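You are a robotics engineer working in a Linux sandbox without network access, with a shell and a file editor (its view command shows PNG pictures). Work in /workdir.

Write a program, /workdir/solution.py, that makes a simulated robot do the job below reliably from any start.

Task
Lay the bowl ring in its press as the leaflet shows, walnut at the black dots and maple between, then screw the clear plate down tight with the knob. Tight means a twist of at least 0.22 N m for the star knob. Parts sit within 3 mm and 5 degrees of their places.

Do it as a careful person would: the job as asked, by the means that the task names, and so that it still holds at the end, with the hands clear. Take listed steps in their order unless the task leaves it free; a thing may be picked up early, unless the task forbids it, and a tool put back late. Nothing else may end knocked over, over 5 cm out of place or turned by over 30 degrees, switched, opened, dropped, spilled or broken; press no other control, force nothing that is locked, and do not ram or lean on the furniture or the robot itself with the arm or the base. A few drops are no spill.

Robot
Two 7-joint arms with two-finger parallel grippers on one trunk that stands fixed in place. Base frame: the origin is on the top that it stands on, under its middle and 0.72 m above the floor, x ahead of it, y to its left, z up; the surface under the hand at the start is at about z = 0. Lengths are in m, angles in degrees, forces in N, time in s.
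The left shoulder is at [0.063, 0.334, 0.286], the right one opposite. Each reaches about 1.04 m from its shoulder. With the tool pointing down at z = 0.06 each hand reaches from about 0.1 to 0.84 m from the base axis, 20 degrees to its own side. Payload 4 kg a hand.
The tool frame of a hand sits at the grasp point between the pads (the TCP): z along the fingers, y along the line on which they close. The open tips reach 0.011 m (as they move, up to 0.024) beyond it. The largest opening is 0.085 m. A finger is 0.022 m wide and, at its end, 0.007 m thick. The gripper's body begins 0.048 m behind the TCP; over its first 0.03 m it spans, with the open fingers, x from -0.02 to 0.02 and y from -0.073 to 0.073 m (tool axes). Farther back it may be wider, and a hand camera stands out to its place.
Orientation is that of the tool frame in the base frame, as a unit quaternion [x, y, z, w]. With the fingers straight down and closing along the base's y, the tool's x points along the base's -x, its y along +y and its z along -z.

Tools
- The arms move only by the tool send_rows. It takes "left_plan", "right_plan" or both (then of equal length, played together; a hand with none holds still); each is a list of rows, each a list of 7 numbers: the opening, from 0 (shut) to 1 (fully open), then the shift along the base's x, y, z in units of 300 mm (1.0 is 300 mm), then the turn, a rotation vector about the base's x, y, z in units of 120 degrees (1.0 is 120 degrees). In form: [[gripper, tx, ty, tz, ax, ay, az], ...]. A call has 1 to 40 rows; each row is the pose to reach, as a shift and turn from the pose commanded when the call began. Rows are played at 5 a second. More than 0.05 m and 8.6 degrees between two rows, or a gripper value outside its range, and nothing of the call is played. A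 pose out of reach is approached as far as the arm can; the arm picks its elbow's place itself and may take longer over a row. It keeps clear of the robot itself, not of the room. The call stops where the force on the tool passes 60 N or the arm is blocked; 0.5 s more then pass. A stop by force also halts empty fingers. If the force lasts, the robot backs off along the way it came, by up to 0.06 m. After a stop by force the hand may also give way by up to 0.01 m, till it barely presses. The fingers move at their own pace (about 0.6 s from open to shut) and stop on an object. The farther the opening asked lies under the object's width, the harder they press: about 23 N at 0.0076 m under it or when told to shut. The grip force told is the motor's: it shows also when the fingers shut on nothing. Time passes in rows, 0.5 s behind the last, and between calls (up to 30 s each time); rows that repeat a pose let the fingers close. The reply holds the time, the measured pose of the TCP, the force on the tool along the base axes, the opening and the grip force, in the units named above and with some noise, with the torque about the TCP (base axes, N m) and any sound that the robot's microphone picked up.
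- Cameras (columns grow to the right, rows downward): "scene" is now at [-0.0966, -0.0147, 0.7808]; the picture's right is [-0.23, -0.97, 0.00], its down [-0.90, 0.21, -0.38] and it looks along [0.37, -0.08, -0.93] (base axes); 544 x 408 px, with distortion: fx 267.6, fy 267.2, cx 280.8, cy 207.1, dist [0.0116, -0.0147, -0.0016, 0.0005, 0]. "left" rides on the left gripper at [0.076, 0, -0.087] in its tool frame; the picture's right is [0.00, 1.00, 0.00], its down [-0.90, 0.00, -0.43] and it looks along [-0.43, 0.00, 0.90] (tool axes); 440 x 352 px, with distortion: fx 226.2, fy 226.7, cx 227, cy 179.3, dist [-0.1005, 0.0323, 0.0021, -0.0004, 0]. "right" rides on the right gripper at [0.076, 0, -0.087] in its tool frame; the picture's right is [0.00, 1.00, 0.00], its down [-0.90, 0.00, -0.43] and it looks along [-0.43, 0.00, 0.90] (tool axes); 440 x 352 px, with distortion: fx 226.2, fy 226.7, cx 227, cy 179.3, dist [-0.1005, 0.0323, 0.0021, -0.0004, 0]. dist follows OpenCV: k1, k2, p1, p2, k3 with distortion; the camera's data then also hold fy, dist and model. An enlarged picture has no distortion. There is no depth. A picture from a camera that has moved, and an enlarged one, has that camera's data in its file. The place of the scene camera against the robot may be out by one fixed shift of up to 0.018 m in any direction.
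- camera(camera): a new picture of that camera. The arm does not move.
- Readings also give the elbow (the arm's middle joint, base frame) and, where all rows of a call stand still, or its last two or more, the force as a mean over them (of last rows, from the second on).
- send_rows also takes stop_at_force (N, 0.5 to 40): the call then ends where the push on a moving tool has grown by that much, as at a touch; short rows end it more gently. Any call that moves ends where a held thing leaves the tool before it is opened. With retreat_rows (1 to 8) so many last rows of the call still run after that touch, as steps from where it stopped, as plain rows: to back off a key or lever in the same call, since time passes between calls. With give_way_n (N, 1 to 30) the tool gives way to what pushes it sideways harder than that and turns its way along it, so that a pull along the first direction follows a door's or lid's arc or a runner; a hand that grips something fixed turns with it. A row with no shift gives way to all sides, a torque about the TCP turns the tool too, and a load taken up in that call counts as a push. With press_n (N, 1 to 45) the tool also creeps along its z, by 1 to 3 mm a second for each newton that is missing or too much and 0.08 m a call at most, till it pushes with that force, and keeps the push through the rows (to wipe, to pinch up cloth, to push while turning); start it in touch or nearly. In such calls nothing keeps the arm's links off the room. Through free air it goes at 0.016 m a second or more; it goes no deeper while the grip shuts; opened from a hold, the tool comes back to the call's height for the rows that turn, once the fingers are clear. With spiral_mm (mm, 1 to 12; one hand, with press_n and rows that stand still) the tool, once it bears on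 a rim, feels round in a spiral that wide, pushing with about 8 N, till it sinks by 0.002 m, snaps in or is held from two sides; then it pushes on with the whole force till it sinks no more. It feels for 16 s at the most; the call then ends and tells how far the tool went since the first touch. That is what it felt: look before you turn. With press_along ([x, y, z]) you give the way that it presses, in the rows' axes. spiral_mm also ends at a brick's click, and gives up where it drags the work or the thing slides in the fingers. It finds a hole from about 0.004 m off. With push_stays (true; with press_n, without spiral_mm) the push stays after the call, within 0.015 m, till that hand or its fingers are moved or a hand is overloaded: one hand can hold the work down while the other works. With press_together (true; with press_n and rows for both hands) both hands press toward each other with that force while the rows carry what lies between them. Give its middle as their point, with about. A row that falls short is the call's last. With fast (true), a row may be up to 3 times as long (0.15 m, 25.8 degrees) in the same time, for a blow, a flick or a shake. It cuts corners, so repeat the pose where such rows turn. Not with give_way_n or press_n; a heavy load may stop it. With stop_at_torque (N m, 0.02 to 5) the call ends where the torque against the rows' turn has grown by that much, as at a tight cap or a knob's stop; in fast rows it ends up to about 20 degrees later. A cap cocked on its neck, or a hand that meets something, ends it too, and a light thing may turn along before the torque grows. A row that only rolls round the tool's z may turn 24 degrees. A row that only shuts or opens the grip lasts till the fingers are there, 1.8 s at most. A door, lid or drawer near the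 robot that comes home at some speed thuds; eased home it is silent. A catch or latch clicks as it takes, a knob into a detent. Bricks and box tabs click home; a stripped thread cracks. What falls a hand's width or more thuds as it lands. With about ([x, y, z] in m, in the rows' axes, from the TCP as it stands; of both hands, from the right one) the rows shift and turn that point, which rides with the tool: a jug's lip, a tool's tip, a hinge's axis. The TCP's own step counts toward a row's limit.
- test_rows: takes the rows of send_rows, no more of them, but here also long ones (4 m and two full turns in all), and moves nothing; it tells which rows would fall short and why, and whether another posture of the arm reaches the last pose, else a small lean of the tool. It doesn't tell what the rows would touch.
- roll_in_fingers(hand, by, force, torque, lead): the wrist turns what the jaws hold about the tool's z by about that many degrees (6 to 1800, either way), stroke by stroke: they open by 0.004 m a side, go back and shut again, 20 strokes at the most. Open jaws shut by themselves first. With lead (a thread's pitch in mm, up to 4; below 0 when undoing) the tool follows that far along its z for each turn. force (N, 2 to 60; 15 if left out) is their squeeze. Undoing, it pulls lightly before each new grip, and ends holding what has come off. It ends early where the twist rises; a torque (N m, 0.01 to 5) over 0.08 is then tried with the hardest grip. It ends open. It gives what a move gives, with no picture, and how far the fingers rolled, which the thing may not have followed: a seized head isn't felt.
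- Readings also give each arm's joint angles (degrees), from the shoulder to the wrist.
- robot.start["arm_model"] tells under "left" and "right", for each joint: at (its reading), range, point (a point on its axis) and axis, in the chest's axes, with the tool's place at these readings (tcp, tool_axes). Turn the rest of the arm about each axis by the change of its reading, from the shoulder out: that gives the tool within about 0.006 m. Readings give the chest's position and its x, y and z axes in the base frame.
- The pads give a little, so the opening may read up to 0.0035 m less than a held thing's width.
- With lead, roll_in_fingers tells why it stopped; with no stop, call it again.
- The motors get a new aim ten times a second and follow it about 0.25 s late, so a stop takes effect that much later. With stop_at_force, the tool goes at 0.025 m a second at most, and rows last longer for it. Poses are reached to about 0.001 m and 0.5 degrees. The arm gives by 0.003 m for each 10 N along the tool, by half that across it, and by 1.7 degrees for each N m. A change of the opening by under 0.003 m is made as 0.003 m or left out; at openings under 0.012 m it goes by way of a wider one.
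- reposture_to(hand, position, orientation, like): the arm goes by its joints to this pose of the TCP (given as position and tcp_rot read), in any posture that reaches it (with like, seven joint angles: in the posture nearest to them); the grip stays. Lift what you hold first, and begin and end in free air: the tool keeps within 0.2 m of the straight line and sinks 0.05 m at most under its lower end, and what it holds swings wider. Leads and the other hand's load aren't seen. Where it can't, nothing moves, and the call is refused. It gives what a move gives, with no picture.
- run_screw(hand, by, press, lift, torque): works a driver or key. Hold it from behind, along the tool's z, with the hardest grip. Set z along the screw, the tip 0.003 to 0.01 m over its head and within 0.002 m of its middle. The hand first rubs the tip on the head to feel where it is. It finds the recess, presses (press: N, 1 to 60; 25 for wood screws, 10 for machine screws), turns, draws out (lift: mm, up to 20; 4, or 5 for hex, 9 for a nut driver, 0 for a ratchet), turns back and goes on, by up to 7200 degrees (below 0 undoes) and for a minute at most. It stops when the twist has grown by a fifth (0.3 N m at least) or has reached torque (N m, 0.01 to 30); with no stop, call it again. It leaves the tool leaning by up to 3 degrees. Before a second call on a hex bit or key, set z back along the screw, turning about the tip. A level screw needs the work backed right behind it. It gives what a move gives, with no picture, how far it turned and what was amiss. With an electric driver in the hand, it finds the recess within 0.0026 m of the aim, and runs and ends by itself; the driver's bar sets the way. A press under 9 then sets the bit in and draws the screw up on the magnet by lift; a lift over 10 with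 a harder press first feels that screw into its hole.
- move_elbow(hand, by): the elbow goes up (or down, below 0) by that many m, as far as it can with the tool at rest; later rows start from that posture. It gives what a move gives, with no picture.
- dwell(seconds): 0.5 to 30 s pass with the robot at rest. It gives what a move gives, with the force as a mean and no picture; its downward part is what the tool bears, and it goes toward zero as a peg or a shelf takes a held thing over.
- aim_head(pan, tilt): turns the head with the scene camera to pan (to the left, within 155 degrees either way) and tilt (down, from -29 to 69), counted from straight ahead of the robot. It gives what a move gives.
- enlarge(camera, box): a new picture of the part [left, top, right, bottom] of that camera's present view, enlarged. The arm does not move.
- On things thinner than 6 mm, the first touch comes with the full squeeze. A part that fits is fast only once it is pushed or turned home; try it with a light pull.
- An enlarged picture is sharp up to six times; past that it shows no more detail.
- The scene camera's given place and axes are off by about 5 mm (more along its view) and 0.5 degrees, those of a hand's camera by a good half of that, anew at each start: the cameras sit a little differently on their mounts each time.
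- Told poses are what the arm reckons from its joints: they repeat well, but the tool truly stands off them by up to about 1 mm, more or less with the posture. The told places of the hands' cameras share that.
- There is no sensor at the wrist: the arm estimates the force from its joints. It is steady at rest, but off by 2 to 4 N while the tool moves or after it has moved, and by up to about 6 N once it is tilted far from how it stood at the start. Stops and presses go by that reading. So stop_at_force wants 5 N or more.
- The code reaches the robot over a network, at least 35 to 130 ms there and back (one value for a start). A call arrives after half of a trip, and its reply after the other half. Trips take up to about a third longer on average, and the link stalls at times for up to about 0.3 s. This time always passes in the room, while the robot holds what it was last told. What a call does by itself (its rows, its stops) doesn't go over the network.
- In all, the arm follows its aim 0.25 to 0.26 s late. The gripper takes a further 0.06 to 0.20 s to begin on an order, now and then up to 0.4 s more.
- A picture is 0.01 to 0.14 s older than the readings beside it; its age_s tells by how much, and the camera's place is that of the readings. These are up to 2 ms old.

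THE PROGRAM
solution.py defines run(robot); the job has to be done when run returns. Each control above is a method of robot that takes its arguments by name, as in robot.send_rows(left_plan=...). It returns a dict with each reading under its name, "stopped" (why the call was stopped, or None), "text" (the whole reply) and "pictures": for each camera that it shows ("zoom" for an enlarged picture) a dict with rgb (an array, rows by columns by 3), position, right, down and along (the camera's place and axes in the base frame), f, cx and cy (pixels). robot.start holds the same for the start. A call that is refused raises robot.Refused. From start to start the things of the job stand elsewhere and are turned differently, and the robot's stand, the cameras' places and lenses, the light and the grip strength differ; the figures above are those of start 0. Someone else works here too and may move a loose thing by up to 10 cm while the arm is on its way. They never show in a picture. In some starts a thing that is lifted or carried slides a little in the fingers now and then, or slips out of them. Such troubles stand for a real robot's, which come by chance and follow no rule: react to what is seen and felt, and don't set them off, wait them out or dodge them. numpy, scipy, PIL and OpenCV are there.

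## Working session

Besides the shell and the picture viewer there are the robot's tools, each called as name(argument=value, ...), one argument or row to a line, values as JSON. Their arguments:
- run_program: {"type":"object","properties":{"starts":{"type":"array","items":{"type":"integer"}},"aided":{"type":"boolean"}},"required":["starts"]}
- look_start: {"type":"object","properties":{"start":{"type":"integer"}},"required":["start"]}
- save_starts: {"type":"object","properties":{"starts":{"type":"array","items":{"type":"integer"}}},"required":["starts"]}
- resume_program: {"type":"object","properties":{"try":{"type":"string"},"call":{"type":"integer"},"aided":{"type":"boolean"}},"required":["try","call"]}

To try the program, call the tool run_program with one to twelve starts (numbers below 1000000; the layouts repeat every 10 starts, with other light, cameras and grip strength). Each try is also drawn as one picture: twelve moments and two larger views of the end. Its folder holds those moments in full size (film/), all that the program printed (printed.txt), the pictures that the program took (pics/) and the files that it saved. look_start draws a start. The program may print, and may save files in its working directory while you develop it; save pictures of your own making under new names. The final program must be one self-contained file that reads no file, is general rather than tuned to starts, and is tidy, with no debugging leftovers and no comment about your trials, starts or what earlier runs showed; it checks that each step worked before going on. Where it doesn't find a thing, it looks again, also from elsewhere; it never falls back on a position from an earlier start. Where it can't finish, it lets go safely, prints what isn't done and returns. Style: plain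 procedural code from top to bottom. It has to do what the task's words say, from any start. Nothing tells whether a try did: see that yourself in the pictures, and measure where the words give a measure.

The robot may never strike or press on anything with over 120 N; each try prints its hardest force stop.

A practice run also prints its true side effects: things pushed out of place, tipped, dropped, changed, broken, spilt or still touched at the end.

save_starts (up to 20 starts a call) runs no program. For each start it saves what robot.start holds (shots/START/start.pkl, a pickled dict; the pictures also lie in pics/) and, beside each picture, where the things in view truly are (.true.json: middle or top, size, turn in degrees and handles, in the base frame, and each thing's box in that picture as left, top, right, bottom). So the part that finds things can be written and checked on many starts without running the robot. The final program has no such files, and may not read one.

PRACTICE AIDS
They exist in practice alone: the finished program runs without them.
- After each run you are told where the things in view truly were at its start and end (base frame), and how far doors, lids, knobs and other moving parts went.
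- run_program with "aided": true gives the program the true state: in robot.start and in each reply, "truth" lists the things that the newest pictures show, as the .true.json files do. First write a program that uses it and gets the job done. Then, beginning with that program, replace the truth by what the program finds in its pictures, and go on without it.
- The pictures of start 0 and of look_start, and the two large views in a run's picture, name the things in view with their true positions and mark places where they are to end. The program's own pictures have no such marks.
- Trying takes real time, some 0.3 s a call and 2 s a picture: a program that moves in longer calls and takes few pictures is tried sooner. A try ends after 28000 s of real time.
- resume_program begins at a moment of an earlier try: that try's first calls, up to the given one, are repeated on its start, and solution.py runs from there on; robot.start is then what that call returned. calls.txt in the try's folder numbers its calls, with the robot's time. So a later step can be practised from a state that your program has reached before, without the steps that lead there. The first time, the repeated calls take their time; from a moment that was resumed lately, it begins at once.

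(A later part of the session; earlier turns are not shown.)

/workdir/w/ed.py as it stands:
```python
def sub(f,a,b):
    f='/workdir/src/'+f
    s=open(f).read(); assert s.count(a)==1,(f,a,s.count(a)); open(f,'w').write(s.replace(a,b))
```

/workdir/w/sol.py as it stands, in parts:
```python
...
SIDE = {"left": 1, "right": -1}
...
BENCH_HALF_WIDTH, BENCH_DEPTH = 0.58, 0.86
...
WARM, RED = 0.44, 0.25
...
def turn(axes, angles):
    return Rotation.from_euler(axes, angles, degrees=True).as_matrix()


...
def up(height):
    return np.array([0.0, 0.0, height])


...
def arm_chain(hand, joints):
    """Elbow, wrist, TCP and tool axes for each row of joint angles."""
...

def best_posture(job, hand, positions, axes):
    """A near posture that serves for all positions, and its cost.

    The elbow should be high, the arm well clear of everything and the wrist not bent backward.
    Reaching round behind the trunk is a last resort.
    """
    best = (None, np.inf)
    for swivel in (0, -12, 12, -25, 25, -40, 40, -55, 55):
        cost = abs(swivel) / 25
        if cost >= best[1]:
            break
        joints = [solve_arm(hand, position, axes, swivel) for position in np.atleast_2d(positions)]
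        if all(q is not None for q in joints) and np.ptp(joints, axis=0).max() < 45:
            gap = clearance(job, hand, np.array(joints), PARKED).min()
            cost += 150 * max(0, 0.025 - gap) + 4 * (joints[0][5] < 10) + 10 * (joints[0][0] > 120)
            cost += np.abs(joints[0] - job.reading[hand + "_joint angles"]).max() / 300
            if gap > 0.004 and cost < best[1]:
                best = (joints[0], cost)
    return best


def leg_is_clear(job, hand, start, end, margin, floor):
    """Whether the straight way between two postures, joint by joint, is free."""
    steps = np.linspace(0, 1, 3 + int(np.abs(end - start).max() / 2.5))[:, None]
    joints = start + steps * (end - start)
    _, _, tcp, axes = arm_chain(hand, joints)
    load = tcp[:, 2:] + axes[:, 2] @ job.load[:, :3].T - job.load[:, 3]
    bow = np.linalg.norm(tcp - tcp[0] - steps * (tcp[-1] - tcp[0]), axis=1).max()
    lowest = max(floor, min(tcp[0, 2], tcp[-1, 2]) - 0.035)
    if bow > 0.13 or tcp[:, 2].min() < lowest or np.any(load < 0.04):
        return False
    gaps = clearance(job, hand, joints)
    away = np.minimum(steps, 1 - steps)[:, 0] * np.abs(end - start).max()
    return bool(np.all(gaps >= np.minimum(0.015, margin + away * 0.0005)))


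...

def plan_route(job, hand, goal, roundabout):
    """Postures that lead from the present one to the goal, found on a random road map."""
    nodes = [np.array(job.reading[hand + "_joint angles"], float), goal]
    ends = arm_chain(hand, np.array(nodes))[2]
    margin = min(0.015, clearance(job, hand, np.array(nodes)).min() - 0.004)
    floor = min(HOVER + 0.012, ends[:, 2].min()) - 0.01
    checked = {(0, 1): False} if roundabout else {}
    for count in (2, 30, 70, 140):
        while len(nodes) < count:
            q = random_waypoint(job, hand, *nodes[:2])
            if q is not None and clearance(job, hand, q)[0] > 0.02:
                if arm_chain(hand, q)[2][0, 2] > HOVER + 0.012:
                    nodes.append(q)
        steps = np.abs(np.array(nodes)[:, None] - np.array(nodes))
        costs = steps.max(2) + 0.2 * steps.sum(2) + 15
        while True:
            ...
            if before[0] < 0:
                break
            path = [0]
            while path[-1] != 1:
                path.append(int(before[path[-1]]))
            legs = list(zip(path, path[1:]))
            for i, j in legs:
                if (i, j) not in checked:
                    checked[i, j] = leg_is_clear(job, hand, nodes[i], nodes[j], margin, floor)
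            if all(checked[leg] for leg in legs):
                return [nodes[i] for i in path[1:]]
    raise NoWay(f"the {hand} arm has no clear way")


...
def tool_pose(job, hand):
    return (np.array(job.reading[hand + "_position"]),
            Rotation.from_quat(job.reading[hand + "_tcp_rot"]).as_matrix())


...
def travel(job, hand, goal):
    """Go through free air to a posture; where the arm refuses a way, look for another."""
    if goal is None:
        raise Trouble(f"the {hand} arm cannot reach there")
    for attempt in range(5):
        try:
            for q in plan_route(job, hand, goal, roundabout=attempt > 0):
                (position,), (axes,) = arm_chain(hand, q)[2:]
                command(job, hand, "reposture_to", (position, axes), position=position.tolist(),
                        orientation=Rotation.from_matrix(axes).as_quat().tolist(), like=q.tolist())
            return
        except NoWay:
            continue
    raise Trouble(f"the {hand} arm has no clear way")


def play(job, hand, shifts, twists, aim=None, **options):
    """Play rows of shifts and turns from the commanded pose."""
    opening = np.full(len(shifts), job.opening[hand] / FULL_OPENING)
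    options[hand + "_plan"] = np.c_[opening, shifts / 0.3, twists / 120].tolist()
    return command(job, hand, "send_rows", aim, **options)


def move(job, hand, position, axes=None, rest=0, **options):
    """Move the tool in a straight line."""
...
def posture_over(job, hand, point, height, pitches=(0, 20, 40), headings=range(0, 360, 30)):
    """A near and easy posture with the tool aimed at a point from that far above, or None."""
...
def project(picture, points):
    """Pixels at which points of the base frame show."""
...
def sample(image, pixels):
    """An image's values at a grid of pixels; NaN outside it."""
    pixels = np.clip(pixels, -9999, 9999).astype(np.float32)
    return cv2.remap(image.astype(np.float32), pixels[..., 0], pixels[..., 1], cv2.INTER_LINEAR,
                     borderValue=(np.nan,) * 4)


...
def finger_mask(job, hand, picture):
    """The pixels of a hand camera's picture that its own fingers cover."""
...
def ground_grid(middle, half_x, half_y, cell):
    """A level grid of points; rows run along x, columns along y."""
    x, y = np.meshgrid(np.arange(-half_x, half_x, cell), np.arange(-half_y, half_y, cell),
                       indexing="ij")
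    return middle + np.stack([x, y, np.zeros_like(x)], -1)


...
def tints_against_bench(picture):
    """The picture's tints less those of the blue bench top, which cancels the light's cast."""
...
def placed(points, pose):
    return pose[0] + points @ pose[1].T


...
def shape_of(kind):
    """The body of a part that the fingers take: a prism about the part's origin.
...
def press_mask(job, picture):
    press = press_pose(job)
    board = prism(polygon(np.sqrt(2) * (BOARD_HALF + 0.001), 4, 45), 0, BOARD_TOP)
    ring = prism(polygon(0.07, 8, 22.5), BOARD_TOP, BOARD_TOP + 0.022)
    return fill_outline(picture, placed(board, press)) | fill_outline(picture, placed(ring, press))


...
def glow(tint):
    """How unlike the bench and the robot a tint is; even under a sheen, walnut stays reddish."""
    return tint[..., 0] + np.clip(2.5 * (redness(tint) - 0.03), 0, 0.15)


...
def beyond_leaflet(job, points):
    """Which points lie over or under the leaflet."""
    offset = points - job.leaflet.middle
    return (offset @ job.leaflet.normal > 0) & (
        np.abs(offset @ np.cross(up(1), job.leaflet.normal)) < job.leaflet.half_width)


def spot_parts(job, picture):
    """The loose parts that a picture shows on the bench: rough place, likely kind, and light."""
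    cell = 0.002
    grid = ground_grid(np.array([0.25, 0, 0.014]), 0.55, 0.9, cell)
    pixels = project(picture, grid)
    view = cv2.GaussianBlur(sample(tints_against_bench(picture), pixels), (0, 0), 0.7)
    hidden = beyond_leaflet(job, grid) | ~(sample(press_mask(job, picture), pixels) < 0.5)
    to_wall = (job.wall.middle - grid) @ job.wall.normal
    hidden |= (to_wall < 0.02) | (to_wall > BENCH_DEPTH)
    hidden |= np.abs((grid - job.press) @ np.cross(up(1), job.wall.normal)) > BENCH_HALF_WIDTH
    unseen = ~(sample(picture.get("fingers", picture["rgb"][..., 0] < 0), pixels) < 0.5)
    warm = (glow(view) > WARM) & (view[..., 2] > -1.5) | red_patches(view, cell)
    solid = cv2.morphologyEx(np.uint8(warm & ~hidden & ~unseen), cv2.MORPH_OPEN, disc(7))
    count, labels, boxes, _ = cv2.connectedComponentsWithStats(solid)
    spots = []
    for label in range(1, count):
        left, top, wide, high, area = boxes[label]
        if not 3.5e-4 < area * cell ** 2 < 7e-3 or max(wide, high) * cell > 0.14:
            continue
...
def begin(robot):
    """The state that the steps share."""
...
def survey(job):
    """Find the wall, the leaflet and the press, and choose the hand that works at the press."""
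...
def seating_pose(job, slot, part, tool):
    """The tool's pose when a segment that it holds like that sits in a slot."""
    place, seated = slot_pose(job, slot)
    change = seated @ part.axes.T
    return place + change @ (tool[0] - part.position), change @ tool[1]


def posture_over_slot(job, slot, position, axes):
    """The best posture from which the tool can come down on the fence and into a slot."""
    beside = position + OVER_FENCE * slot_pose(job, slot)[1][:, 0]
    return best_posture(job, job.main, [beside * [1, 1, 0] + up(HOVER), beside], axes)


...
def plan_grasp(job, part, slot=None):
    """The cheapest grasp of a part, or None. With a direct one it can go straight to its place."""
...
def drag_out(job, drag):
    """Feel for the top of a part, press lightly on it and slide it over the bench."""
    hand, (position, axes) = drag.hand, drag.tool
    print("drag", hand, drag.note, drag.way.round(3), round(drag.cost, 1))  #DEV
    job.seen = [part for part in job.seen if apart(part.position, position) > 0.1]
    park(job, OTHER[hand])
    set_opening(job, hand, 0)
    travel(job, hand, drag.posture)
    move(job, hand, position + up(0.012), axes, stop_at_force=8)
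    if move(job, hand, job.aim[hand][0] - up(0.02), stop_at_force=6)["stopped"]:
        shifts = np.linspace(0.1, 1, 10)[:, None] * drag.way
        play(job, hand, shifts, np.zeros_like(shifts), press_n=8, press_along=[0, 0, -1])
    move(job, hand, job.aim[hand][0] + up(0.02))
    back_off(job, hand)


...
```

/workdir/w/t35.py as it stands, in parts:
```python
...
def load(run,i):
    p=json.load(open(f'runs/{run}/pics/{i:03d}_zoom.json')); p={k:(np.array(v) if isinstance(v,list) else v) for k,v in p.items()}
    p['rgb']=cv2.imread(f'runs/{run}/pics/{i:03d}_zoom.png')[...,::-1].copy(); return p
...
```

```bash
cd /workdir && cat w/t36.py w/t43.py w/t31.py w/t44.py; cat w/lib.py | head -60; ls runs | tail -40
```

```text
import sys,pickle,time,importlib; sys.path.insert(0,'w')
import numpy as np
from multiprocessing import Pool
# hard routes: to and from grasps of parts near the columns and the trunk
def cases(k):
    import final_041 as S
    s=pickle.load(open(f'shots/{k}/start.pkl','rb')); job=S.begin(S.SimpleNamespace(start=s)); S.survey(job); job.press_heading=0
    rng=np.random.default_rng(k); out=[]
    for h in S.SIDE: job.reading[h+'_joint angles']=S.PARKED
    home={h:S.posture_over(job,h,np.array([0.28,-0.05*S.SIDE[h],0]),0.125) for h in S.SIDE}
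    home[job.main]=S.posture_over(job,job.main,job.press,0.125)
    for h in S.SIDE: job.reading[h+'_joint angles']=home[h] if h==job.main else S.PARKED
    while len(out)<7:
        c=S.SHOULDER[S.OTHER[job.main]]*[1,1,0] if rng.random()<0.75 else np.zeros(3)
        p=c+rng.uniform(0.085,0.15)*S.level(rng.uniform(0,360))+S.up(0.011)
        if np.abs(p-job.press)[:2].max()<0.125 or p[0]<-0.1: continue
        part=S.SimpleNamespace(kind='maple',position=p,axes=S.turn('Z',rng.uniform(0,360)),clutter=S.NO_POINTS)
        try: g=S.plan_grasp(job,part,1)
        except S.Trouble: out.append((k,None,p,None,None)); continue
        out.append((k,g.hand,p,home[g.hand],g.posture))
    return out
def one(arg):
    name,(k,hand,p,a,b)=arg; S=importlib.import_module(name)
    s=pickle.load(open(f'shots/{k}/start.pkl','rb')); job=S.begin(S.SimpleNamespace(start=s)); S.survey(job); job.press_heading=0
    job.reading[S.OTHER[hand]+'_joint angles']=S.PARKED; job.reading[hand+'_joint angles']=a; ok=0; t=time.process_time()
    for i in range(4):
        try: S.plan_route(job,hand,b,False); ok+=1
        except S.NoWay: pass
    return ok,(time.process_time()-t)/4
if __name__=='__main__':
    import os
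    if not os.path.exists('w/t36.pkl'): pickle.dump(sum(Pool(2).map(cases,range(10)),[]),open('w/t36.pkl','wb'))
    C=pickle.load(open('w/t36.pkl','rb')); print('unreachable',[(c[0],c[2][:2].round(2).tolist()) for c in C if c[1] is None]); C=[c for c in C if c[1]]
    for name in sys.argv[1:]:
        R=np.array(Pool(2).map(one,[(name,c) for c in C],1)); print(name,len(R),np.bincount(R[:,0].astype(int),minlength=5),R[:,1].mean().round(2))
        for c,r in zip(C,R):
            if r[0]<3: print('   ',int(r[0]),c[0],c[1],c[2][:2].round(2),c[4].round())
import sys,pickle,time,importlib; sys.path.insert(0,'w')
import numpy as np
L=pickle.load(open('runs/050_start64/log.pkl','rb'))
for name in sys.argv[1:]:
    S=importlib.import_module(name)
    job=S.begin(S.SimpleNamespace(start=pickle.load(open('shots/64/start.pkl','rb')))); S.survey(job); job.press=np.array([0.2113,0.151,0]); job.press_heading=0.3
    for i in (2,3,8,9,13,25,37,520,532):
        r=L[i][2]; p=dict(r['pictures']['zoom']); cam=L[i][1]['camera']
        if cam!='scene':
            j=max(k for k in range(i) if cam+'_width' in L[k][2]); job.reading.update(L[j][2]); p['fingers']=S.finger_mask(job,cam,p)
        for sp in S.spot_parts(job,p):
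            t=time.time(); part=S.locate_part(job,p,sp)
            print(name,i,cam,sp.kind,sp.position[:2].round(3),part and (part.kind,part.position.round(3),round(S.heading_of(part.axes[:,0])-90),round(float(part.fit),2),len(part.others)),round(time.time()-t,1))
# t31.py base run [pattern]: redo the looks of a run with the present code
import sys,pickle,re,io,contextlib; sys.path.insert(0,'w')
import sol
from sol import *
base,run_=sys.argv[1:3]; pat=sys.argv[3] if len(sys.argv)>3 else 'knob'
L0=pickle.load(open(f'runs/{base}/log.pkl','rb'))
line=[l for l in open(f'runs/{base}/printed.txt') if l.startswith('calibrated')][0]; found=np.array(eval(line[line.index('['):line.index(']')+1]))
job=begin(SimpleNamespace(start=L0[0][2])); survey(job); del L0
shift=np.array([*found[:2],0])-job.press; job.press,job.press_heading=job.press+shift,found[2]
job.mount_error[job.main]=found[3:]; job.mount_error["scene"][:3]=[shift@job.lens["scene"][k] for k in ("right","down","along")]
job.wall.middle,job.leaflet.middle=job.wall.middle+shift,job.leaflet.middle+shift
L=pickle.load(open(f'runs/{run_}/log.pkl','rb')); lines=open(f'runs/{run_}/printed.txt').read().split('\n')
for k,l in enumerate(lines):
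    m=re.match(r'\s+look (\w+) (\w+) \[(.*?)\]',l)
    if m and re.search(pat,m[2]):
        j=k
        while 'enlarge' not in lines[j]: j-=1
        i=int(lines[j].split()[0][1:]); cam=m[1]; near=np.array([*map(float,m[3].split()),0.014])
        for e in L[:i+1]: job.reading.update({a:b for a,b in e[2].items() if a!='pictures'})
        pic=remounted(L[i][2]['pictures']['zoom'],job.mount_error[cam])
        if cam!='scene': pic['fingers']=finger_mask(job,cam,pic)
        sol.take_picture=lambda *a: pic
        o=io.StringIO()
        with contextlib.redirect_stdout(o): look_at(job,cam,near)
        f=lambda s: re.sub(r"np.float64|array|'knob', |[()\[\]]",'',s.split(']',1)[1])[:130]
        new=[x for x in o.getvalue().split('\n') if x and 'None' not in x]
        print(i,cam,'old',f(l)); print('          new',*[f(x) for x in new])
import sys,pickle,time,importlib; sys.path.insert(0,'w')
import numpy as np,cv2
import sol as S
from sol import *
L=pickle.load(open('runs/050_start64/log.pkl','rb'))
job=S.begin(S.SimpleNamespace(start=pickle.load(open('shots/64/start.pkl','rb')))); S.survey(job); job.press=np.array([0.2113,0.151,0]); job.press_heading=0.3
rows=[]
for i in (13,25):
    p=dict(L[i][2]['pictures']['zoom']); near=np.array([0.062,0.265,0])
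    grid=ground_grid(near+up(0.014),0.06,0.06,0.001); px=project(p,grid); view=sample(tints_against_bench(p),px)
    votes=np.nan_to_num(np.clip((glow(view)-WARM+0.08)/0.1,-1,1)); votes[~(view[...,2]>-1.6)]=-0.1
    f=lambda a: cv2.resize(a,(352,352),interpolation=cv2.INTER_NEAREST)
    rows.append(np.hstack([cv2.resize(p['rgb'],(440,352)),f(np.nan_to_num(sample(p['rgb'],px)).astype(np.uint8)),f(np.dstack([np.uint8(127+127*votes)]*3))]))
    M=match_outline(job,p,'walnut',near)
    print([(m.rank,m.position[:2].round(3).tolist(),round(heading_of(m.axes[:,0])-90),round(float(m.score)),round(float(m.cover),2)) for m in M[:10]])
    pose,fit=fit_edges(p,'walnut',(np.array([0.063,0.265,0.011]),turn('Z',70)),np.eye(3)[:2],up(1),0.004); print(pose[0],fit)
cv2.imwrite('w/a.png',np.vstack(rows)[...,::-1])
import numpy as np, cv2, pickle, json
from scipy.spatial.transform import Rotation as Rot
def project(pic,P):
    P=np.asarray(P,float); d=P-pic['position']
    z=d@pic['along']; x=d@pic['right']/z; y=d@pic['down']/z
    if 'dist' in pic:
        k1,k2,p1,p2,k3=pic['dist']; r2=x*x+y*y; g=1+k1*r2+k2*r2**2+k3*r2**3
        x,y=x*g+2*p1*x*y+p2*(r2+2*x*x), y*g+p1*(r2+2*y*y)+2*p2*x*y
    return np.stack([pic['f']*x+pic['cx'],pic.get('fy',pic['f'])*y+pic['cy']],-1)
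def ortho(pic,x0,x1,y0,y1,res,z=0):
    xs=np.arange(x1,x0,-res); ys=np.arange(y1,y0,-res)
    X,Y=np.meshgrid(xs,ys,indexing='ij')
    uv=project(pic,np.stack([X,Y,np.full_like(X,z)],-1)).astype(np.float32)
    return cv2.remap(pic['rgb'],uv[...,0],uv[...,1],cv2.INTER_CUBIC)
def load(f): return [list(r['pictures'].values())[0] for t,r in pickle.load(open(f,'rb')) if t in('zoom','cam')]
def ray(p,uv):
    K=np.array([[p['f'],0,p['cx']],[0,p.get('fy',p['f']),p['cy']],[0,0,1]])
    x,y=cv2.undistortPoints(np.array([[uv]],float),K,p.get('dist',np.zeros(5)))[0,0]
    d=p['along']+x*p['right']+y*p['down']; return p['position'],d/np.linalg.norm(d)
def onz(r,z): return (r[0]+r[1]*(z-r[0][2])/r[1][2]).round(3)
def ony(r,y): return (r[0]+r[1]*(y-r[0][1])/r[1][1]).round(3)
029_start10
029_start12
029_start18
029_start23
030_start10
030_start12
030_start4
031_start17
031_start25
031_start9
032_start9
033_start9
034_start9
035_start9
036_start9
037_start12
038_start12
039_start40
039_start43
039_start48
040_start43
042_start51
042_start52
042_start53
042_start54
043_start52
043_start54
044_start12
044_start25
044_start53
045_start64
045_start65
045_start66
045_start67
047_start64
048_start64
049_start64
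050_start64
051_start64
052_start64
```

```bash
cd /workdir && cat > /tmp/e.py <<'EOF'
import sys; sys.path.insert(0,'/workdir/w')
from ed import sub
sub('g_fetch.py','''        shifts = np.linspace(0.1, 1, 10)[:, None] * drag.way
        play(job, hand, shifts, np.zeros_like(shifts), press_n=8, press_along=[0, 0, -1])
''','''        move(job, hand, tool_pose(job, hand)[0] - up(0.002))
        move(job, hand, job.aim[hand][0] + drag.way, stop_at_force=15)
''')
sub('b_arm.py','''def best_posture(job, hand, positions, axes):''','''def bench_margin(job, points):
    """How far inside the bench's free edges points lie."""
    to_wall = (job.wall.middle - points) @ job.wall.normal
    aside = np.abs((points - job.press) @ np.cross(up(1), job.wall.normal))
    return np.minimum(BENCH_DEPTH - to_wall, BENCH_HALF_WIDTH - aside)


def best_posture(job, hand, positions, axes):''')
sub('b_arm.py','''            cost += 150 * max(0, 0.025 - gap) + 4 * (joints[0][5] < 10) + 10 * (joints[0][0] > 120)
''','''            cost += 150 * max(0, 0.025 - gap) + 4 * (joints[0][5] < 10)
            cost += 10 * (abs(joints[0][0]) > 120)
''')
sub('b_arm.py','''    Reaching round behind the trunk is a last resort.''','''    Reaching backward is a last resort.''')
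sub('b_arm.py','''def leg_is_clear(job, hand, start, end, margin, floor):''','''def leg_is_clear(job, hand, start, end, margin, floor, inset):''')
sub('b_arm.py','''    if bow > 0.13 or tcp[:, 2].min() < lowest or np.any(load < 0.04):
        return False
''','''    if bow > 0.13 or tcp[:, 2].min() < lowest or np.any(load < 0.04):
        return False
    if job.held and bench_margin(job, tcp).min() < inset:
        return False
''')
sub('b_arm.py','''def plan_route(job, hand, goal, roundabout):
    """Postures that lead from the present one to the goal, found on a random road map."""''','''def plan_route(job, hand, goal, roundabout, inset):
    """Postures that lead from the present one to the goal, found on a random road map.

    A part is carried that far inside the bench's edges, so that it stays there if it slips.
    """''')
sub('b_arm.py','''    checked = {(0, 1): False} if roundabout else {}
''','''    inset = min(inset, bench_margin(job, ends).min() - 0.02)
    checked = {(0, 1): False} if roundabout else {}
''')
sub('b_arm.py','''                    checked[i, j] = leg_is_clear(job, hand, nodes[i], nodes[j], margin, floor)
''','''                    checked[i, j] = leg_is_clear(job, hand, nodes[i], nodes[j],
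                                                 margin, floor, inset)
''')
sub('c_move.py','''    for attempt in range(5):
        try:
            for q in plan_route(job, hand, goal, roundabout=attempt > 0):''','''    for inset, roundabout in product((0.15, 0.05, -np.inf), (False, True, True)):
        try:
            for q in plan_route(job, hand, goal, roundabout, inset):''')
sub('e_parts.py','''    to_wall = (job.wall.middle - grid) @ job.wall.normal
    hidden |= (to_wall < 0.02) | (to_wall > BENCH_DEPTH)
    hidden |= np.abs((grid - job.press) @ np.cross(up(1), job.wall.normal)) > BENCH_HALF_WIDTH
''','''    hidden |= ((job.wall.middle - grid) @ job.wall.normal < 0.02) | (bench_margin(job, grid) < 0)
''')
EOF
python3 /tmp/e.py; cat src/[a-k]_*.py > w/sol.py; cat w/t34.py; cat w/t33.py | head -40
```

```text
import sys,pickle,time,importlib; sys.path.insert(0,'w')
import numpy as np
from multiprocessing import Pool
def one(arg):
    name,k=arg; S=importlib.import_module(name)
    s=pickle.load(open(f'shots/{k}/start.pkl','rb')); job=S.begin(S.SimpleNamespace(start=s)); S.survey(job); job.press_heading=0
    rng=np.random.default_rng(k); res=[]
    for hand in S.SIDE:
        job.reading[S.OTHER[hand]+'_joint angles']=S.PARKED; job.reading[hand+'_joint angles']=S.PARKED
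        qs=[S.PARKED]
        while len(qs)<16:
            p=job.press+np.r_[rng.uniform(-0.28,0.28),rng.uniform(-0.42,0.42),0.0]
            q=S.best_posture(job,hand,p+S.up(0.125),S.tool_axes(S.level(rng.uniform(0,360)),rng.choice([0,0,13,26,39])))[0]
            if q is not None: qs.append(q)
        for a,b in zip(qs,qs[1:]+qs[:1]):
            job.reading[hand+'_joint angles']=a; t=time.process_time()
            try: r=S.plan_route(job,hand,b,False); res.append((1,len(r),time.process_time()-t,np.abs(np.diff([a]+r,axis=0)).max(1).sum()))
            except S.NoWay: res.append((0,np.nan,time.process_time()-t,np.nan))
    return res
if __name__=='__main__':
    for name in sys.argv[1:]:
        R=np.array(sum(Pool(2).map(one,[(name,k) for k in range(10)]),[])); print(name,len(R),np.nanmean(R,0).round(3))
import sys,pickle,time,json; sys.path.insert(0,'w')
import sol
from sol import *
from multiprocessing import Pool
s=pickle.load(open('shots/43/start.pkl','rb')); job=begin(SimpleNamespace(start=s)); survey(job)
shift=np.array([.1604,.2005,0])-job.press; job.press=job.press+shift; job.press_heading=0
job.wall.middle,job.leaflet.middle=job.wall.middle+shift,job.leaflet.middle+shift
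job.reading.update(pickle.load(open('runs/040_start43/state.pkl','rb'))); job.laid={0,2,4,6}
pos,axes=tool_pose(job,'left')
part=SimpleNamespace(kind='maple',position=np.array([-0.031,0.261,0.109]),axes=turn('Z',65),clutter=NO_POINTS)
foot=placed(shape_of('maple').foot,(part.position,part.axes)); job.load=np.c_[(foot-pos)@axes,np.full(4,0.01)]
job.held=SimpleNamespace(hand='left',part=part,tool=(pos,axes))
pic=json.load(open('runs/039_start43/pics/159_scene.json')); pic={k:(np.array(v) if isinstance(v,list) else v) for k,v in pic.items()}
pic['rgb']=cv2.imread('runs/039_start43/pics/159_scene.png')[...,::-1].copy()
sol.take_picture=lambda *a: pic
def one(seed):
    job.random=np.random.default_rng(seed)
    q,p,there=plan_set_down(job); out=[]; t=time.process_time()
    for k in range(4):
        try: r=plan_route(job,'left',q,False); out.append(len(r))
        except NoWay: out.append(0)
    return q.round(),there.position.round(2),out,round((time.process_time()-t)/4,1),(np.array(r).round() if out[-1] else None)
if __name__=='__main__':
    print(clearance(job,'left',np.array(job.reading['left_joint angles'])))
    R=Pool(2).map(one,range(8))
    for r in R: print(*r[:4])
    print([r[4] for r in R if r[4] is not None][:3])
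    print('rate',np.mean([np.array(r[2])>0 for r in R]))
```

```bash
cd /workdir && python3 - <<'EOF'
import json,glob
for k in range(10):
    t=json.load(open(glob.glob(f'shots/{k}/pics/*scene*.true.json')[0]))
    t=t if isinstance(t,list) else t.get('things',t)
    print(k,[(x['name'][:14],[round(v,2) for v in x.get('centre',x.get('top'))[:2]]) for x in t])
EOF
```

```text
0 [('walnut segment', [0.2, -0.29]), ('walnut segment', [0.06, -0.24]), ('maple segment', [0.13, 0.01]), ('walnut segment', [0.21, -0.01]), ('maple segment', [0.36, -0.16]), ('walnut segment', [0.31, -0.27]), ('maple segment', [0.28, 0.1]), ('press plate', [0.2, 0.23]), ('long maple str', [0.46, -0.65]), ('bowl ring leaf', [0.53, -0.14])]
1 [('walnut segment', [0.28, 0.29]), ('maple segment', [0.28, -0.29]), ('walnut segment', [0.42, -0.14]), ('maple segment', [0.14, 0.25]), ('walnut segment', [0.44, 0.37]), ('maple segment', [0.17, 0.04]), ('walnut segment', [0.23, -0.06]), ('maple segment', [0.44, 0.29]), ('press plate', [0.17, 0.51]), ('star knob', [0.17, -0.19]), ('bowl ring leaf', [0.62, 0.01]), ('long walnut st', [0.57, 0.65])]
2 [('walnut segment', [0.48, 0.09]), ('walnut segment', [0.1, -0.24]), ('maple segment', [0.27, 0.06]), ('walnut segment', [0.11, -0.16]), ('maple segment', [0.41, -0.32]), ('walnut segment', [0.39, -0.23]), ('maple segment', [0.42, 0.01]), ('press plate', [0.24, 0.2]), ('star knob', [0.18, -0.38]), ('bowl ring leaf', [0.56, -0.32])]
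3 [('walnut segment', [0.28, 0.32]), ('maple segment', [0.28, 0.01]), ('walnut segment', [0.18, 0.04]), ('walnut segment', [0.17, 0.32]), ('maple segment', [0.29, 0.11]), ('walnut segment', [0.23, -0.11]), ('maple segment', [-0.03, 0.26]), ('press plate', [0.11, 0.56]), ('star knob', [-0.04, 0.12]), ('long walnut st', [0.42, 0.7]), ('bowl ring leaf', [0.47, 0.17])]
4 [('walnut segment', [0.25, 0.02]), ('maple segment', [0.03, 0.24]), ('walnut segment', [0.36, 0.14]), ('walnut segment', [0.19, 0.37]), ('maple segment', [0.21, -0.06]), ('walnut segment', [0.32, -0.21]), ('maple segment', [0.3, 0.36]), ('press plate', [0.32, 0.47]), ('star knob', [0.34, 0.04]), ('bowl ring leaf', [0.53, 0.16]), ('long walnut st', [0.47, 0.65])]
5 [('walnut segment', [0.45, 0.14]), ('maple segment', [0.16, -0.04]), ('walnut segment', [0.45, -0.12]), ('maple segment', [0.14, 0.23]), ('walnut segment', [0.32, 0.31]), ('maple segment', [0.11, -0.12]), ('walnut segment', [0.36, 0.04]), ('maple segment', [0.15, 0.17]), ('press plate', [0.36, 0.44]), ('star knob', [0.45, 0.02]), ('bowl ring leaf', [0.62, 0.12]), ('long walnut st', [0.57, 0.65])]
6 [('walnut segment', [0.06, 0.24]), ('maple segment', [0.37, 0.06]), ('walnut segment', [0.09, -0.07]), ('maple segment', [0.44, 0.25]), ('walnut segment', [0.35, 0.4]), ('maple segment', [0.18, -0.16]), ('walnut segment', [0.4, 0.14]), ('maple segment', [0.39, 0.33]), ('press plate', [0.19, 0.61]), ('star knob', [0.25, 0.05]), ('bowl ring leaf', [0.6, 0.06]), ('long walnut st', [0.52, 0.7])]
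7 [('walnut segment', [0.27, 0.35]), ('maple segment', [0.46, 0.18]), ('walnut segment', [0.13, -0.12]), ('maple segment', [0.47, 0.28]), ('maple segment', [0.38, -0.17]), ('walnut segment', [0.46, -0.16]), ('maple segment', [0.35, 0.29]), ('press plate', [0.33, 0.46]), ('star knob', [0.21, -0.07]), ('bowl ring leaf', [0.61, 0.05]), ('long walnut st', [0.57, 0.65])]
8 [('walnut segment', [0.45, 0.02]), ('walnut segment', [0.2, -0.39]), ('maple segment', [0.34, 0.16]), ('walnut segment', [0.39, -0.18]), ('maple segment', [0.26, -0.59]), ('maple segment', [0.13, -0.04]), ('press plate', [0.21, 0.21]), ('star knob', [0.32, -0.36]), ('bowl ring leaf', [0.56, -0.36]), ('long maple str', [0.51, -0.7])]
9 [('walnut segment', [0.18, 0.3]), ('maple segment', [0.06, -0.09]), ('walnut segment', [0.34, 0.09]), ('maple segment', [0.24, 0.4]), ('walnut segment', [0.03, 0.21]), ('maple segment', [0.35, 0.01]), ('walnut segment', [0.18, -0.25]), ('maple segment', [0.35, 0.24]), ('press plate', [0.36, 0.47]), ('star knob', [0.24, -0.02]), ('bowl ring leaf', [0.51, 0.06]), ('long walnut st', [0.47, 0.65])]
```

```bash
cd /workdir && cat > w/t45.py <<'EOF'
# loaded routes from the true part places to the press
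import sys,pickle,time,json,glob; sys.path.insert(0,'w')
import numpy as np
from multiprocessing import Pool
import sol as S
def one(k):
    s=pickle.load(open(f'shots/{k}/start.pkl','rb')); job=S.begin(S.SimpleNamespace(start=s)); S.survey(job); job.press_heading=0
    t=json.load(open(glob.glob(f'shots/{k}/pics/*scene*.true.json')[0])); t=t if isinstance(t,list) else t.get('things',t)
    res=[]
    for n,x in enumerate(t):
        if 'segment' not in x['name']: continue
        for h in S.SIDE: job.reading[h+'_joint angles']=S.PARKED
        job.reading[job.main+'_joint angles']=S.posture_over(job,job.main,job.press,0.125)
        job.held,job.load=None,S.NO_BALLS
        part=S.SimpleNamespace(kind='maple',position=np.array([*x['centre'][:2],0.011]),axes=S.turn('Z',x['yaw']+90),clutter=S.NO_POINTS)
        slot=n%8; g=S.plan_grasp(job,part,slot)
        if g is None: print('none',k,x['centre']); continue
        hand=g.hand; job.held=g; pos,axes=g.tool
        foot=S.placed(S.shape_of('maple').foot,(part.position,part.axes)); job.load=np.c_[(foot-pos)@axes,np.full(4,0.01)]
        job.reading[job.main+'_joint angles']=S.PARKED; job.reading[hand+'_joint angles']=g.posture
        a=S.best_posture(job,hand,pos*[1,1,0]+S.up(0.125),axes)[0]
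        if a is None: a=g.posture
        job.reading[hand+'_joint angles']=a
        b=S.posture_over_slot(job,slot,*S.seating_pose(job,slot,part,g.tool))[0] if g.direct else S.posture_over(job,hand,np.array([0.3,-0.05*S.SIDE[hand],0]),0.125)
        row=[]
        for inset in (-np.inf,0.05,0.15):
            t0=time.process_time()
            try:
                r=S.plan_route(job,hand,b,False,inset); qs=np.array([a]+r)
                path=np.vstack([np.linspace(p,q,20) for p,q in zip(qs,qs[1:])]); tcp=S.arm_chain(hand,path)[2]
                row+=[len(r),S.bench_margin(job,tcp).min(),np.abs(np.diff(qs,axis=0)).max(1).sum(),time.process_time()-t0]
            except S.NoWay: row+=[0,np.nan,np.nan,time.process_time()-t0]
        res.append(row)
        if row[1]<0.15 or not row[8]: print(k,hand,g.direct,part.position[:2].round(2),a[0].round(),b[0].round(),np.round(row,2).tolist(),flush=True)
    return res
if __name__=='__main__':
    R=np.array(sum(Pool(2).map(one,range(10),1),[])); print(len(R),np.nanmean(R,0).round(2))
EOF
time python3 w/t45.py
```

```text
grasp maple right 0 [ 0.91 -0.41 -0.  ] 0.028 True 0.0 1.8
grasp maple left 0 [-1.   -0.07  0.  ] 0.028 False 0.0 7.7
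1 left False [ 0.28 -0.29] 70.0 58.0 [1.0, 0.14, 54.73, 0.0, 1.0, 0.14, 54.73, 0.0, 1.0, 0.14, 54.73, 0.0]
grasp maple left 0 [-0.33 -0.95  0.  ] 0.028 True 0.0 2.4
grasp maple right 39 [-0.97  0.22  0.  ] 0.028 False 0.0 14.1
grasp maple left 0 [ 0.5  -0.87 -0.  ] 0.028 True 0.0 1.4
grasp maple left 0 [-0.42 -0.91  0.  ] 0.028 True 0.0 2.0
grasp maple left 0 [1.   0.09 0.  ] 0.028 True 0.0 2.2
grasp maple left 0 [-0.95  0.31  0.  ] 0.028 True 0.0 1.7
grasp maple left 0 [ 0.45 -0.89 -0.  ] 0.028 True 0.0 1.4
grasp maple right 0 [0.95 0.33 0.  ] 0.028 True 0.0 1.3
grasp maple right 0 [-0.31 -0.95 -0.  ] 0.028 True 0.0 2.0
grasp maple right 0 [ 0.77  0.64 -0.  ] 0.028 True 0.0 5.0
grasp maple right -26 [-0.29 -0.96  0.  ] 0.028 True 1.3 8.2
grasp maple right 0 [-0.92  0.39  0.  ] 0.028 True 0.0 5.4
grasp maple right 0 [ 0.91 -0.41 -0.  ] 0.028 True 0.0 1.5
grasp maple right 13 [-0.42 -0.91 -0.  ] 0.028 False 0.0 12.2
3 right False [-0.03  0.26] 96.0 58.0 [2.0, 0.14, 64.7, 0.03, 2.0, 0.17, 60.3, 0.04, 3.0, 0.16, 84.27, 0.08]
grasp maple right 0 [-0.17 -0.98  0.  ] 0.028 True 0.0 1.9
grasp maple right 26 [ 0.95  0.33 -0.  ] 0.028 False 0.0 9.1
grasp maple left 0 [ 1. -0. -0.] 0.028 False 0.0 7.4
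grasp maple right 0 [ 0.02 -1.   -0.  ] 0.028 True 0.0 1.5
grasp maple right 0 [ 0.96 -0.29 -0.  ] 0.028 True 0.0 1.0
grasp maple right 13 [ 0.29 -0.96 -0.  ] 0.028 False 0.0 7.6
grasp maple left 0 [ 0.97 -0.24 -0.  ] 0.028 True 0.0 0.8
grasp maple left 26 [-0.21  0.98 -0.  ] 0.052 False 0.0 15.0
grasp maple left 0 [-0.67  0.74  0.  ] 0.028 True 0.0 2.4
grasp maple left 0 [-0.03 -1.    0.  ] 0.028 True 0.0 2.1
grasp maple right 0 [ 0.71 -0.71 -0.  ] 0.028 False 0.0 7.5
grasp maple left 0 [0.29 0.96 0.  ] 0.028 True 0.0 2.7
grasp maple left 0 [ 0.97 -0.24 -0.  ] 0.028 True 0.0 0.8
grasp maple right 0 [ 0.99 -0.12 -0.  ] 0.028 True 0.0 2.0
grasp maple right 26 [ 0.07 -1.    0.  ] 0.052 False 0.0 15.1
grasp maple right 0 [ 0.9  -0.44 -0.  ] 0.028 True 0.0 1.5
grasp maple right 0 [-0.41 -0.91  0.  ] 0.028 True 0.0 3.6
grasp maple right 0 [-0.5   0.87  0.  ] 0.028 True 0.0 1.8
grasp maple right 0 [ 0.99 -0.1  -0.  ] 0.028 True 0.0 2.2
grasp maple right 13 [ 0.87  0.48 -0.  ] 0.028 False 0.0 7.9
grasp maple right 39 [ 0.14 -0.99 -0.  ] 0.028 False 0.0 15.5
6 right False [0.06 0.24] 97.0 58.0 [2.0, 0.09, 87.6, 0.03, 2.0, 0.09, 90.67, 0.03, 2.0, 0.09, 86.51, 0.04]
grasp maple right 0 [0.99 0.12 0.  ] 0.028 True 0.0 0.6
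grasp maple right 26 [-0.07  1.    0.  ] 0.028 False 0.0 9.6
grasp maple right 0 [ 0.98 -0.19 -0.  ] 0.028 True 0.0 0.7
grasp maple left 0 [ 0.71 -0.71 -0.  ] 0.028 False 0.0 7.7
grasp maple left 0 [-0.98 -0.19 -0.  ] 0.028 False 0.0 7.8
grasp maple right 0 [ 1.    0.03 -0.  ] 0.028 True 0.0 1.2
grasp maple left 0 [-0.57  0.82  0.  ] 0.028 False 0.0 7.5
grasp maple right 26 [ 0.63  0.78 -0.  ] 0.028 False 0.0 9.1
grasp maple left 13 [ 0.45 -0.89 -0.  ] 0.028 False 0.0 12.5
grasp maple right 0 [0.84 0.54 0.  ] 0.028 True 0.0 1.1
grasp maple right 13 [ 0.87 -0.48 -0.  ] 0.028 False 0.0 7.6
grasp maple right 0 [-0.69 -0.72 -0.  ] 0.028 True 0.0 3.8
grasp maple right 0 [-0.71 -0.71 -0.  ] 0.028 True 0.0 1.7
grasp maple left 13 [-0.8  0.6  0. ] 0.028 False 0.0 9.7
grasp maple right 0 [0.93 0.36 0.  ] 0.028 True 0.0 1.2
grasp maple right 0 [ 0.77 -0.64 -0.  ] 0.028 True 0.0 1.8
grasp maple right 0 [ 1.   -0.02 -0.  ] 0.028 True 0.0 1.0
grasp maple right 0 [ 0.26 -0.97 -0.  ] 0.028 True 0.0 1.8
grasp maple right 0 [ 0.02 -1.   -0.  ] 0.028 True 0.0 3.2
grasp maple right 0 [ 0.31 -0.95 -0.  ] 0.028 True 0.0 1.0
grasp maple left 0 [-1.   -0.05 -0.  ] 0.028 False 0.0 7.9
grasp maple right 0 [-0.52 -0.86  0.  ] 0.028 False 2.4 8.9
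grasp maple right 0 [ 0.78 -0.63 -0.  ] 0.028 True 0.0 0.7
grasp maple right 0 [-0.19 -0.98  0.  ] 0.028 True 0.0 1.5
grasp maple right 0 [ 0.52  0.86 -0.  ] 0.028 True 0.0 2.2
grasp maple left 0 [0.29 0.96 0.  ] 0.028 False 0.0 7.8
grasp maple left 0 [-0.97 -0.26 -0.  ] 0.028 False 0.0 9.5
grasp maple right 0 [-0.39 -0.92 -0.  ] 0.028 True 0.0 1.0
grasp maple right 0 [ 0.86 -0.52 -0.  ] 0.028 True 0.0 0.6
grasp maple right 0 [0.87 0.48 0.  ] 0.028 True 0.0 1.3
grasp maple left 0 [-0.36 -0.93  0.  ] 0.028 True 0.0 1.7
grasp maple left 13 [-0.94  0.34  0.  ] 0.028 False 0.0 8.4
grasp maple left 0 [ 1.   -0.09 -0.  ] 0.028 True 0.0 1.0
grasp maple left 0 [ 0.92 -0.39 -0.  ] 0.028 True 0.0 0.7
grasp maple right 0 [-0.33 -0.95 -0.  ] 0.028 False 0.0 7.3
grasp maple left 0 [ 0.57 -0.82 -0.  ] 0.028 True 0.0 3.9
73 [1.110e+00 3.100e-01 8.291e+01 1.000e-02 1.110e+00 3.100e-01 8.273e+01
 1.000e-02 1.120e+00 3.100e-01 8.311e+01 1.000e-02]
real	0m3.904s
user	0m6.603s
sys	0m0.199s
```

```bash
cd /workdir && grep -n -A3 -E '#(219|22[0-4]) ' runs/052_start64/printed.txt | cut -c1-220 | head -40; cat > w/t46.py <<'EOF'
import sys,pickle,time; sys.path.insert(0,'w')
import sol as S
from sol import *
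L=pickle.load(open('runs/052_start64/log.pkl','rb'))
job=S.begin(S.SimpleNamespace(start=pickle.load(open('shots/64/start.pkl','rb')))); S.survey(job); job.press=np.array([0.2113,0.151,0]); job.press_heading=0.3
rows=[]
for i in (221,222,223):
    for e in L[:i+1]: job.reading.update({a:b for a,b in e[2].items() if a!='pictures'})
    cam=L[i][1]['camera']; p=dict(list(L[i][2]['pictures'].values())[0]); p['fingers']=finger_mask(job,cam,p)
    print(i,L[i][0],[(s.kind,s.position[:2].round(3)) for s in spot_parts(job,p)],p['position'].round(2),p['along'].round(2))
    grid=ground_grid(np.array([0.45,0.6,0.014]),0.2,0.25,0.001); px=project(p,grid)
    im=np.nan_to_num(sample(p['rgb'],px)).astype(np.uint8)
    hid=beyond_leaflet(job,grid)|((job.wall.middle - grid) @ job.wall.normal < 0.02) | (bench_margin(job, grid) < 0)
    im[hid]=im[hid]//2+np.uint8([60,0,60])
    rows.append(np.vstack([cv2.resize(p['rgb'],(500,400)),im[::-1,::-1]]))
cv2.imwrite('w/a.png',np.hstack(rows)[...,::-1])
EOF
python3 w/t46.py
```

```text
316:   #219 send_ 891.3s l [0.0003, 0.1303, 0.2397] [0.5, -2.3, -0.1] 0.0853 0.1 [103, -9, -2, 128, 0, 61, 163] stops so far: 1, the hardest at 60 N
317:   #220 repos 895.3s l [0.3506, 0.1004, 0.2397] [-0.5, 0.0, -0.2] 0.0853 0.1 [36, 12, -1, 105, 0, 62, 141] stops so far: 1, the hardest at 60 N
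318:   #221 camera 
319:   #222 enlarge 
320-   look left maple [ 0.55  -0.306] ('maple', array([ 0.5703, -0.3139,  0.011 ]), np.float64(18.0), array([0., 0., 1.]), np.float64(0.49), [('maple', 0.26), ('maple', 0.26)])
321-   look left maple [ 0.589 -0.304] None
322-   look left maple [ 0.623 -0.297] None
323:   #223 enlarge 
324-   look left maple [ 0.55  -0.307] None
325-   look left maple [ 0.589 -0.304] ('maple', array([ 0.604, -0.303,  0.011]), np.float64(18.3), array([0., 0., 1.]), np.float64(0.5), [('maple', 0.3), ('maple', 0.34)])
326-   look left maple [ 0.623 -0.297] ('maple', array([ 0.6134, -0.3   ,  0.011 ]), np.float64(16.8), array([0., 0., 1.]), np.float64(0.55), [('maple', 0.38), ('maple', 0.34)])
327:   #224 send_ 898.1s l [0.3504, 0.1001, 0.2398] [-0.6, 0.2, -0.2] 0.0853 0.0 [36, 12, -1, 105, 0, 62, 141] stops so far: 1, the hardest at 60 N
328-   #225 repos 900.4s l [0.2003, -0.1001, 0.2397] [0.1, -0.4, -0.2] 0.0853 0.1 [69, 23, -3, 90, 1, 67, 137] stops so far: 1, the hardest at 60 N
329-   #226 camera 
330-   #227 send_ 901.8s l [0.2005, -0.0998, 0.2398] [0.4, -0.5, -0.1] 0.0853 0.0 [69, 23, -3, 90, 1, 67, 137] stops so far: 1, the hardest at 60 N
221 camera [('maple', array([ 0.211, -0.056])), ('maple', array([0.293, 0.358])), ('knob', array([0.342, 0.033])), ('maple', array([0.453, 0.371])), ('maple', array([ 0.552, -0.307])), ('maple', array([ 0.59 , -0.304])), ('maple', array([ 0.623, -0.299]))] [0.27 0.1  0.33] [ 0.43  0.   -0.9 ]
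222 enlarge [('maple', array([ 0.55 , -0.306])), ('maple', array([ 0.589, -0.304])), ('maple', array([ 0.623, -0.297]))] [0.27 0.1  0.33] [ 0.43  0.   -0.9 ]
223 enlarge [('maple', array([ 0.55 , -0.307])), ('maple', array([ 0.589, -0.304])), ('maple', array([ 0.623, -0.297]))] [0.27 0.1  0.33] [ 0.43  0.   -0.9 ]
```

View /workdir/w/a.png

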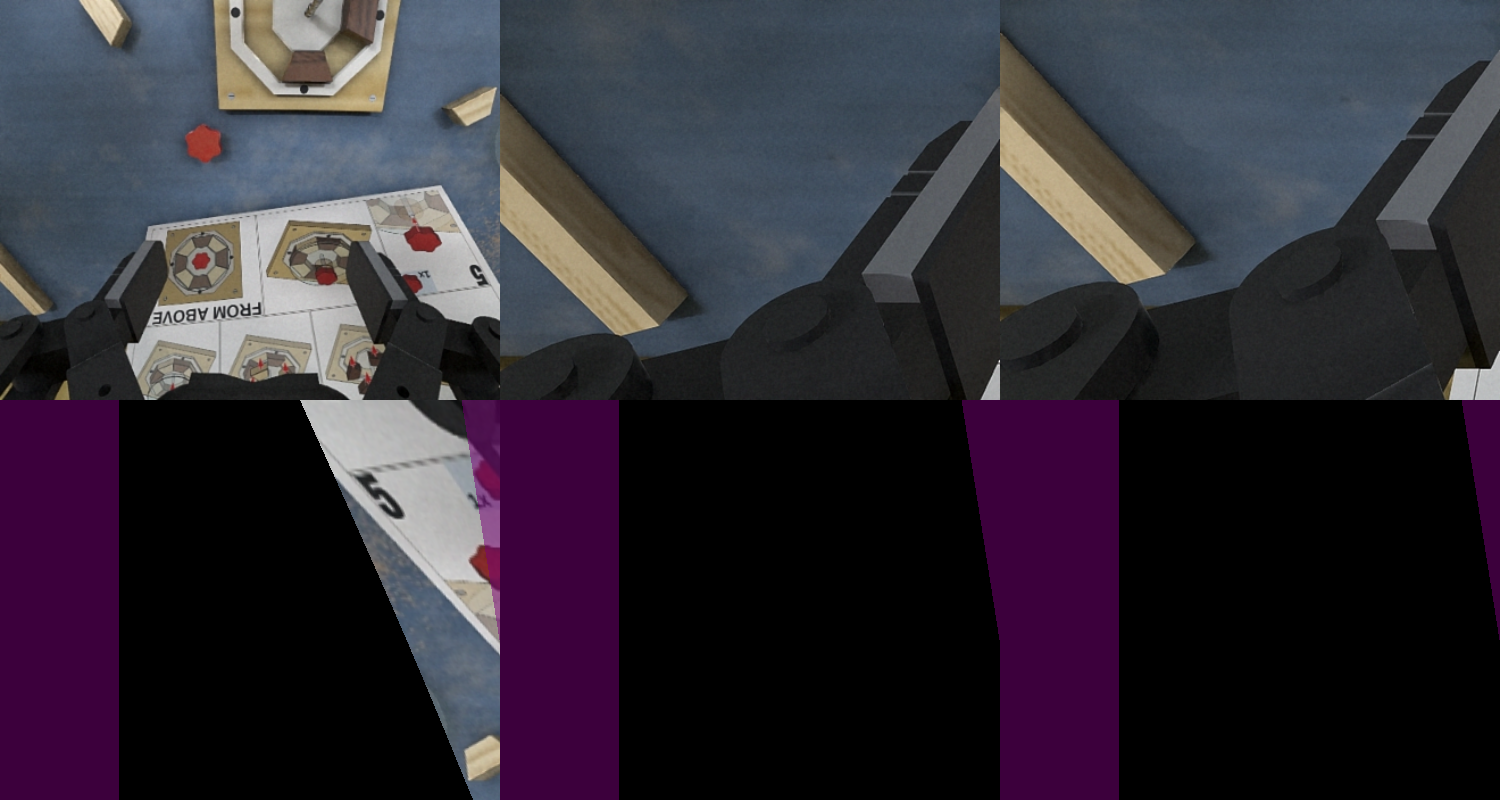

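```bash
cd /workdir && cat > w/t46.py <<'EOF'
import sys,pickle,time; sys.path.insert(0,'w')
import sol as S
from sol import *
L=pickle.load(open('runs/052_start64/log.pkl','rb'))
job=S.begin(S.SimpleNamespace(start=pickle.load(open('shots/64/start.pkl','rb')))); S.survey(job); job.press=np.array([0.2113,0.151,0]); job.press_heading=0.3
rows=[]
for i in (221,222,223):
    for e in L[:i+1]: job.reading.update({a:b for a,b in e[2].items() if a!='pictures'})
    cam=L[i][1]['camera']; p=dict(list(L[i][2]['pictures'].values())[0]); p['fingers']=finger_mask(job,cam,p)
    grid=ground_grid(np.array([0.55,-0.3,0.014]),0.15,0.15,0.001); px=project(p,grid)
    im=np.nan_to_num(sample(p['rgb'],px)).astype(np.uint8)
    view=sample(tints_against_bench(p),px)
    hid=beyond_leaflet(job,grid)|((job.wall.middle - grid) @ job.wall.normal < 0.02) | (bench_margin(job, grid) < 0)
    pm=~(sample(press_mask(job, p), px) < 0.5)
    unseen = ~(sample(p["fingers"], px) < 0.5)
    warm=(glow(view) > WARM) & (view[..., 2] > -1.5)
    m=np.dstack([warm*255,unseen*255,hid*120+pm*120]).astype(np.uint8)
    rows.append(np.vstack([im[::-1,::-1],m[::-1,::-1]]))
cv2.imwrite('w/a.png',np.hstack(rows)[...,::-1])
EOF
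python3 w/t46.py
```

```text
(no output)
```

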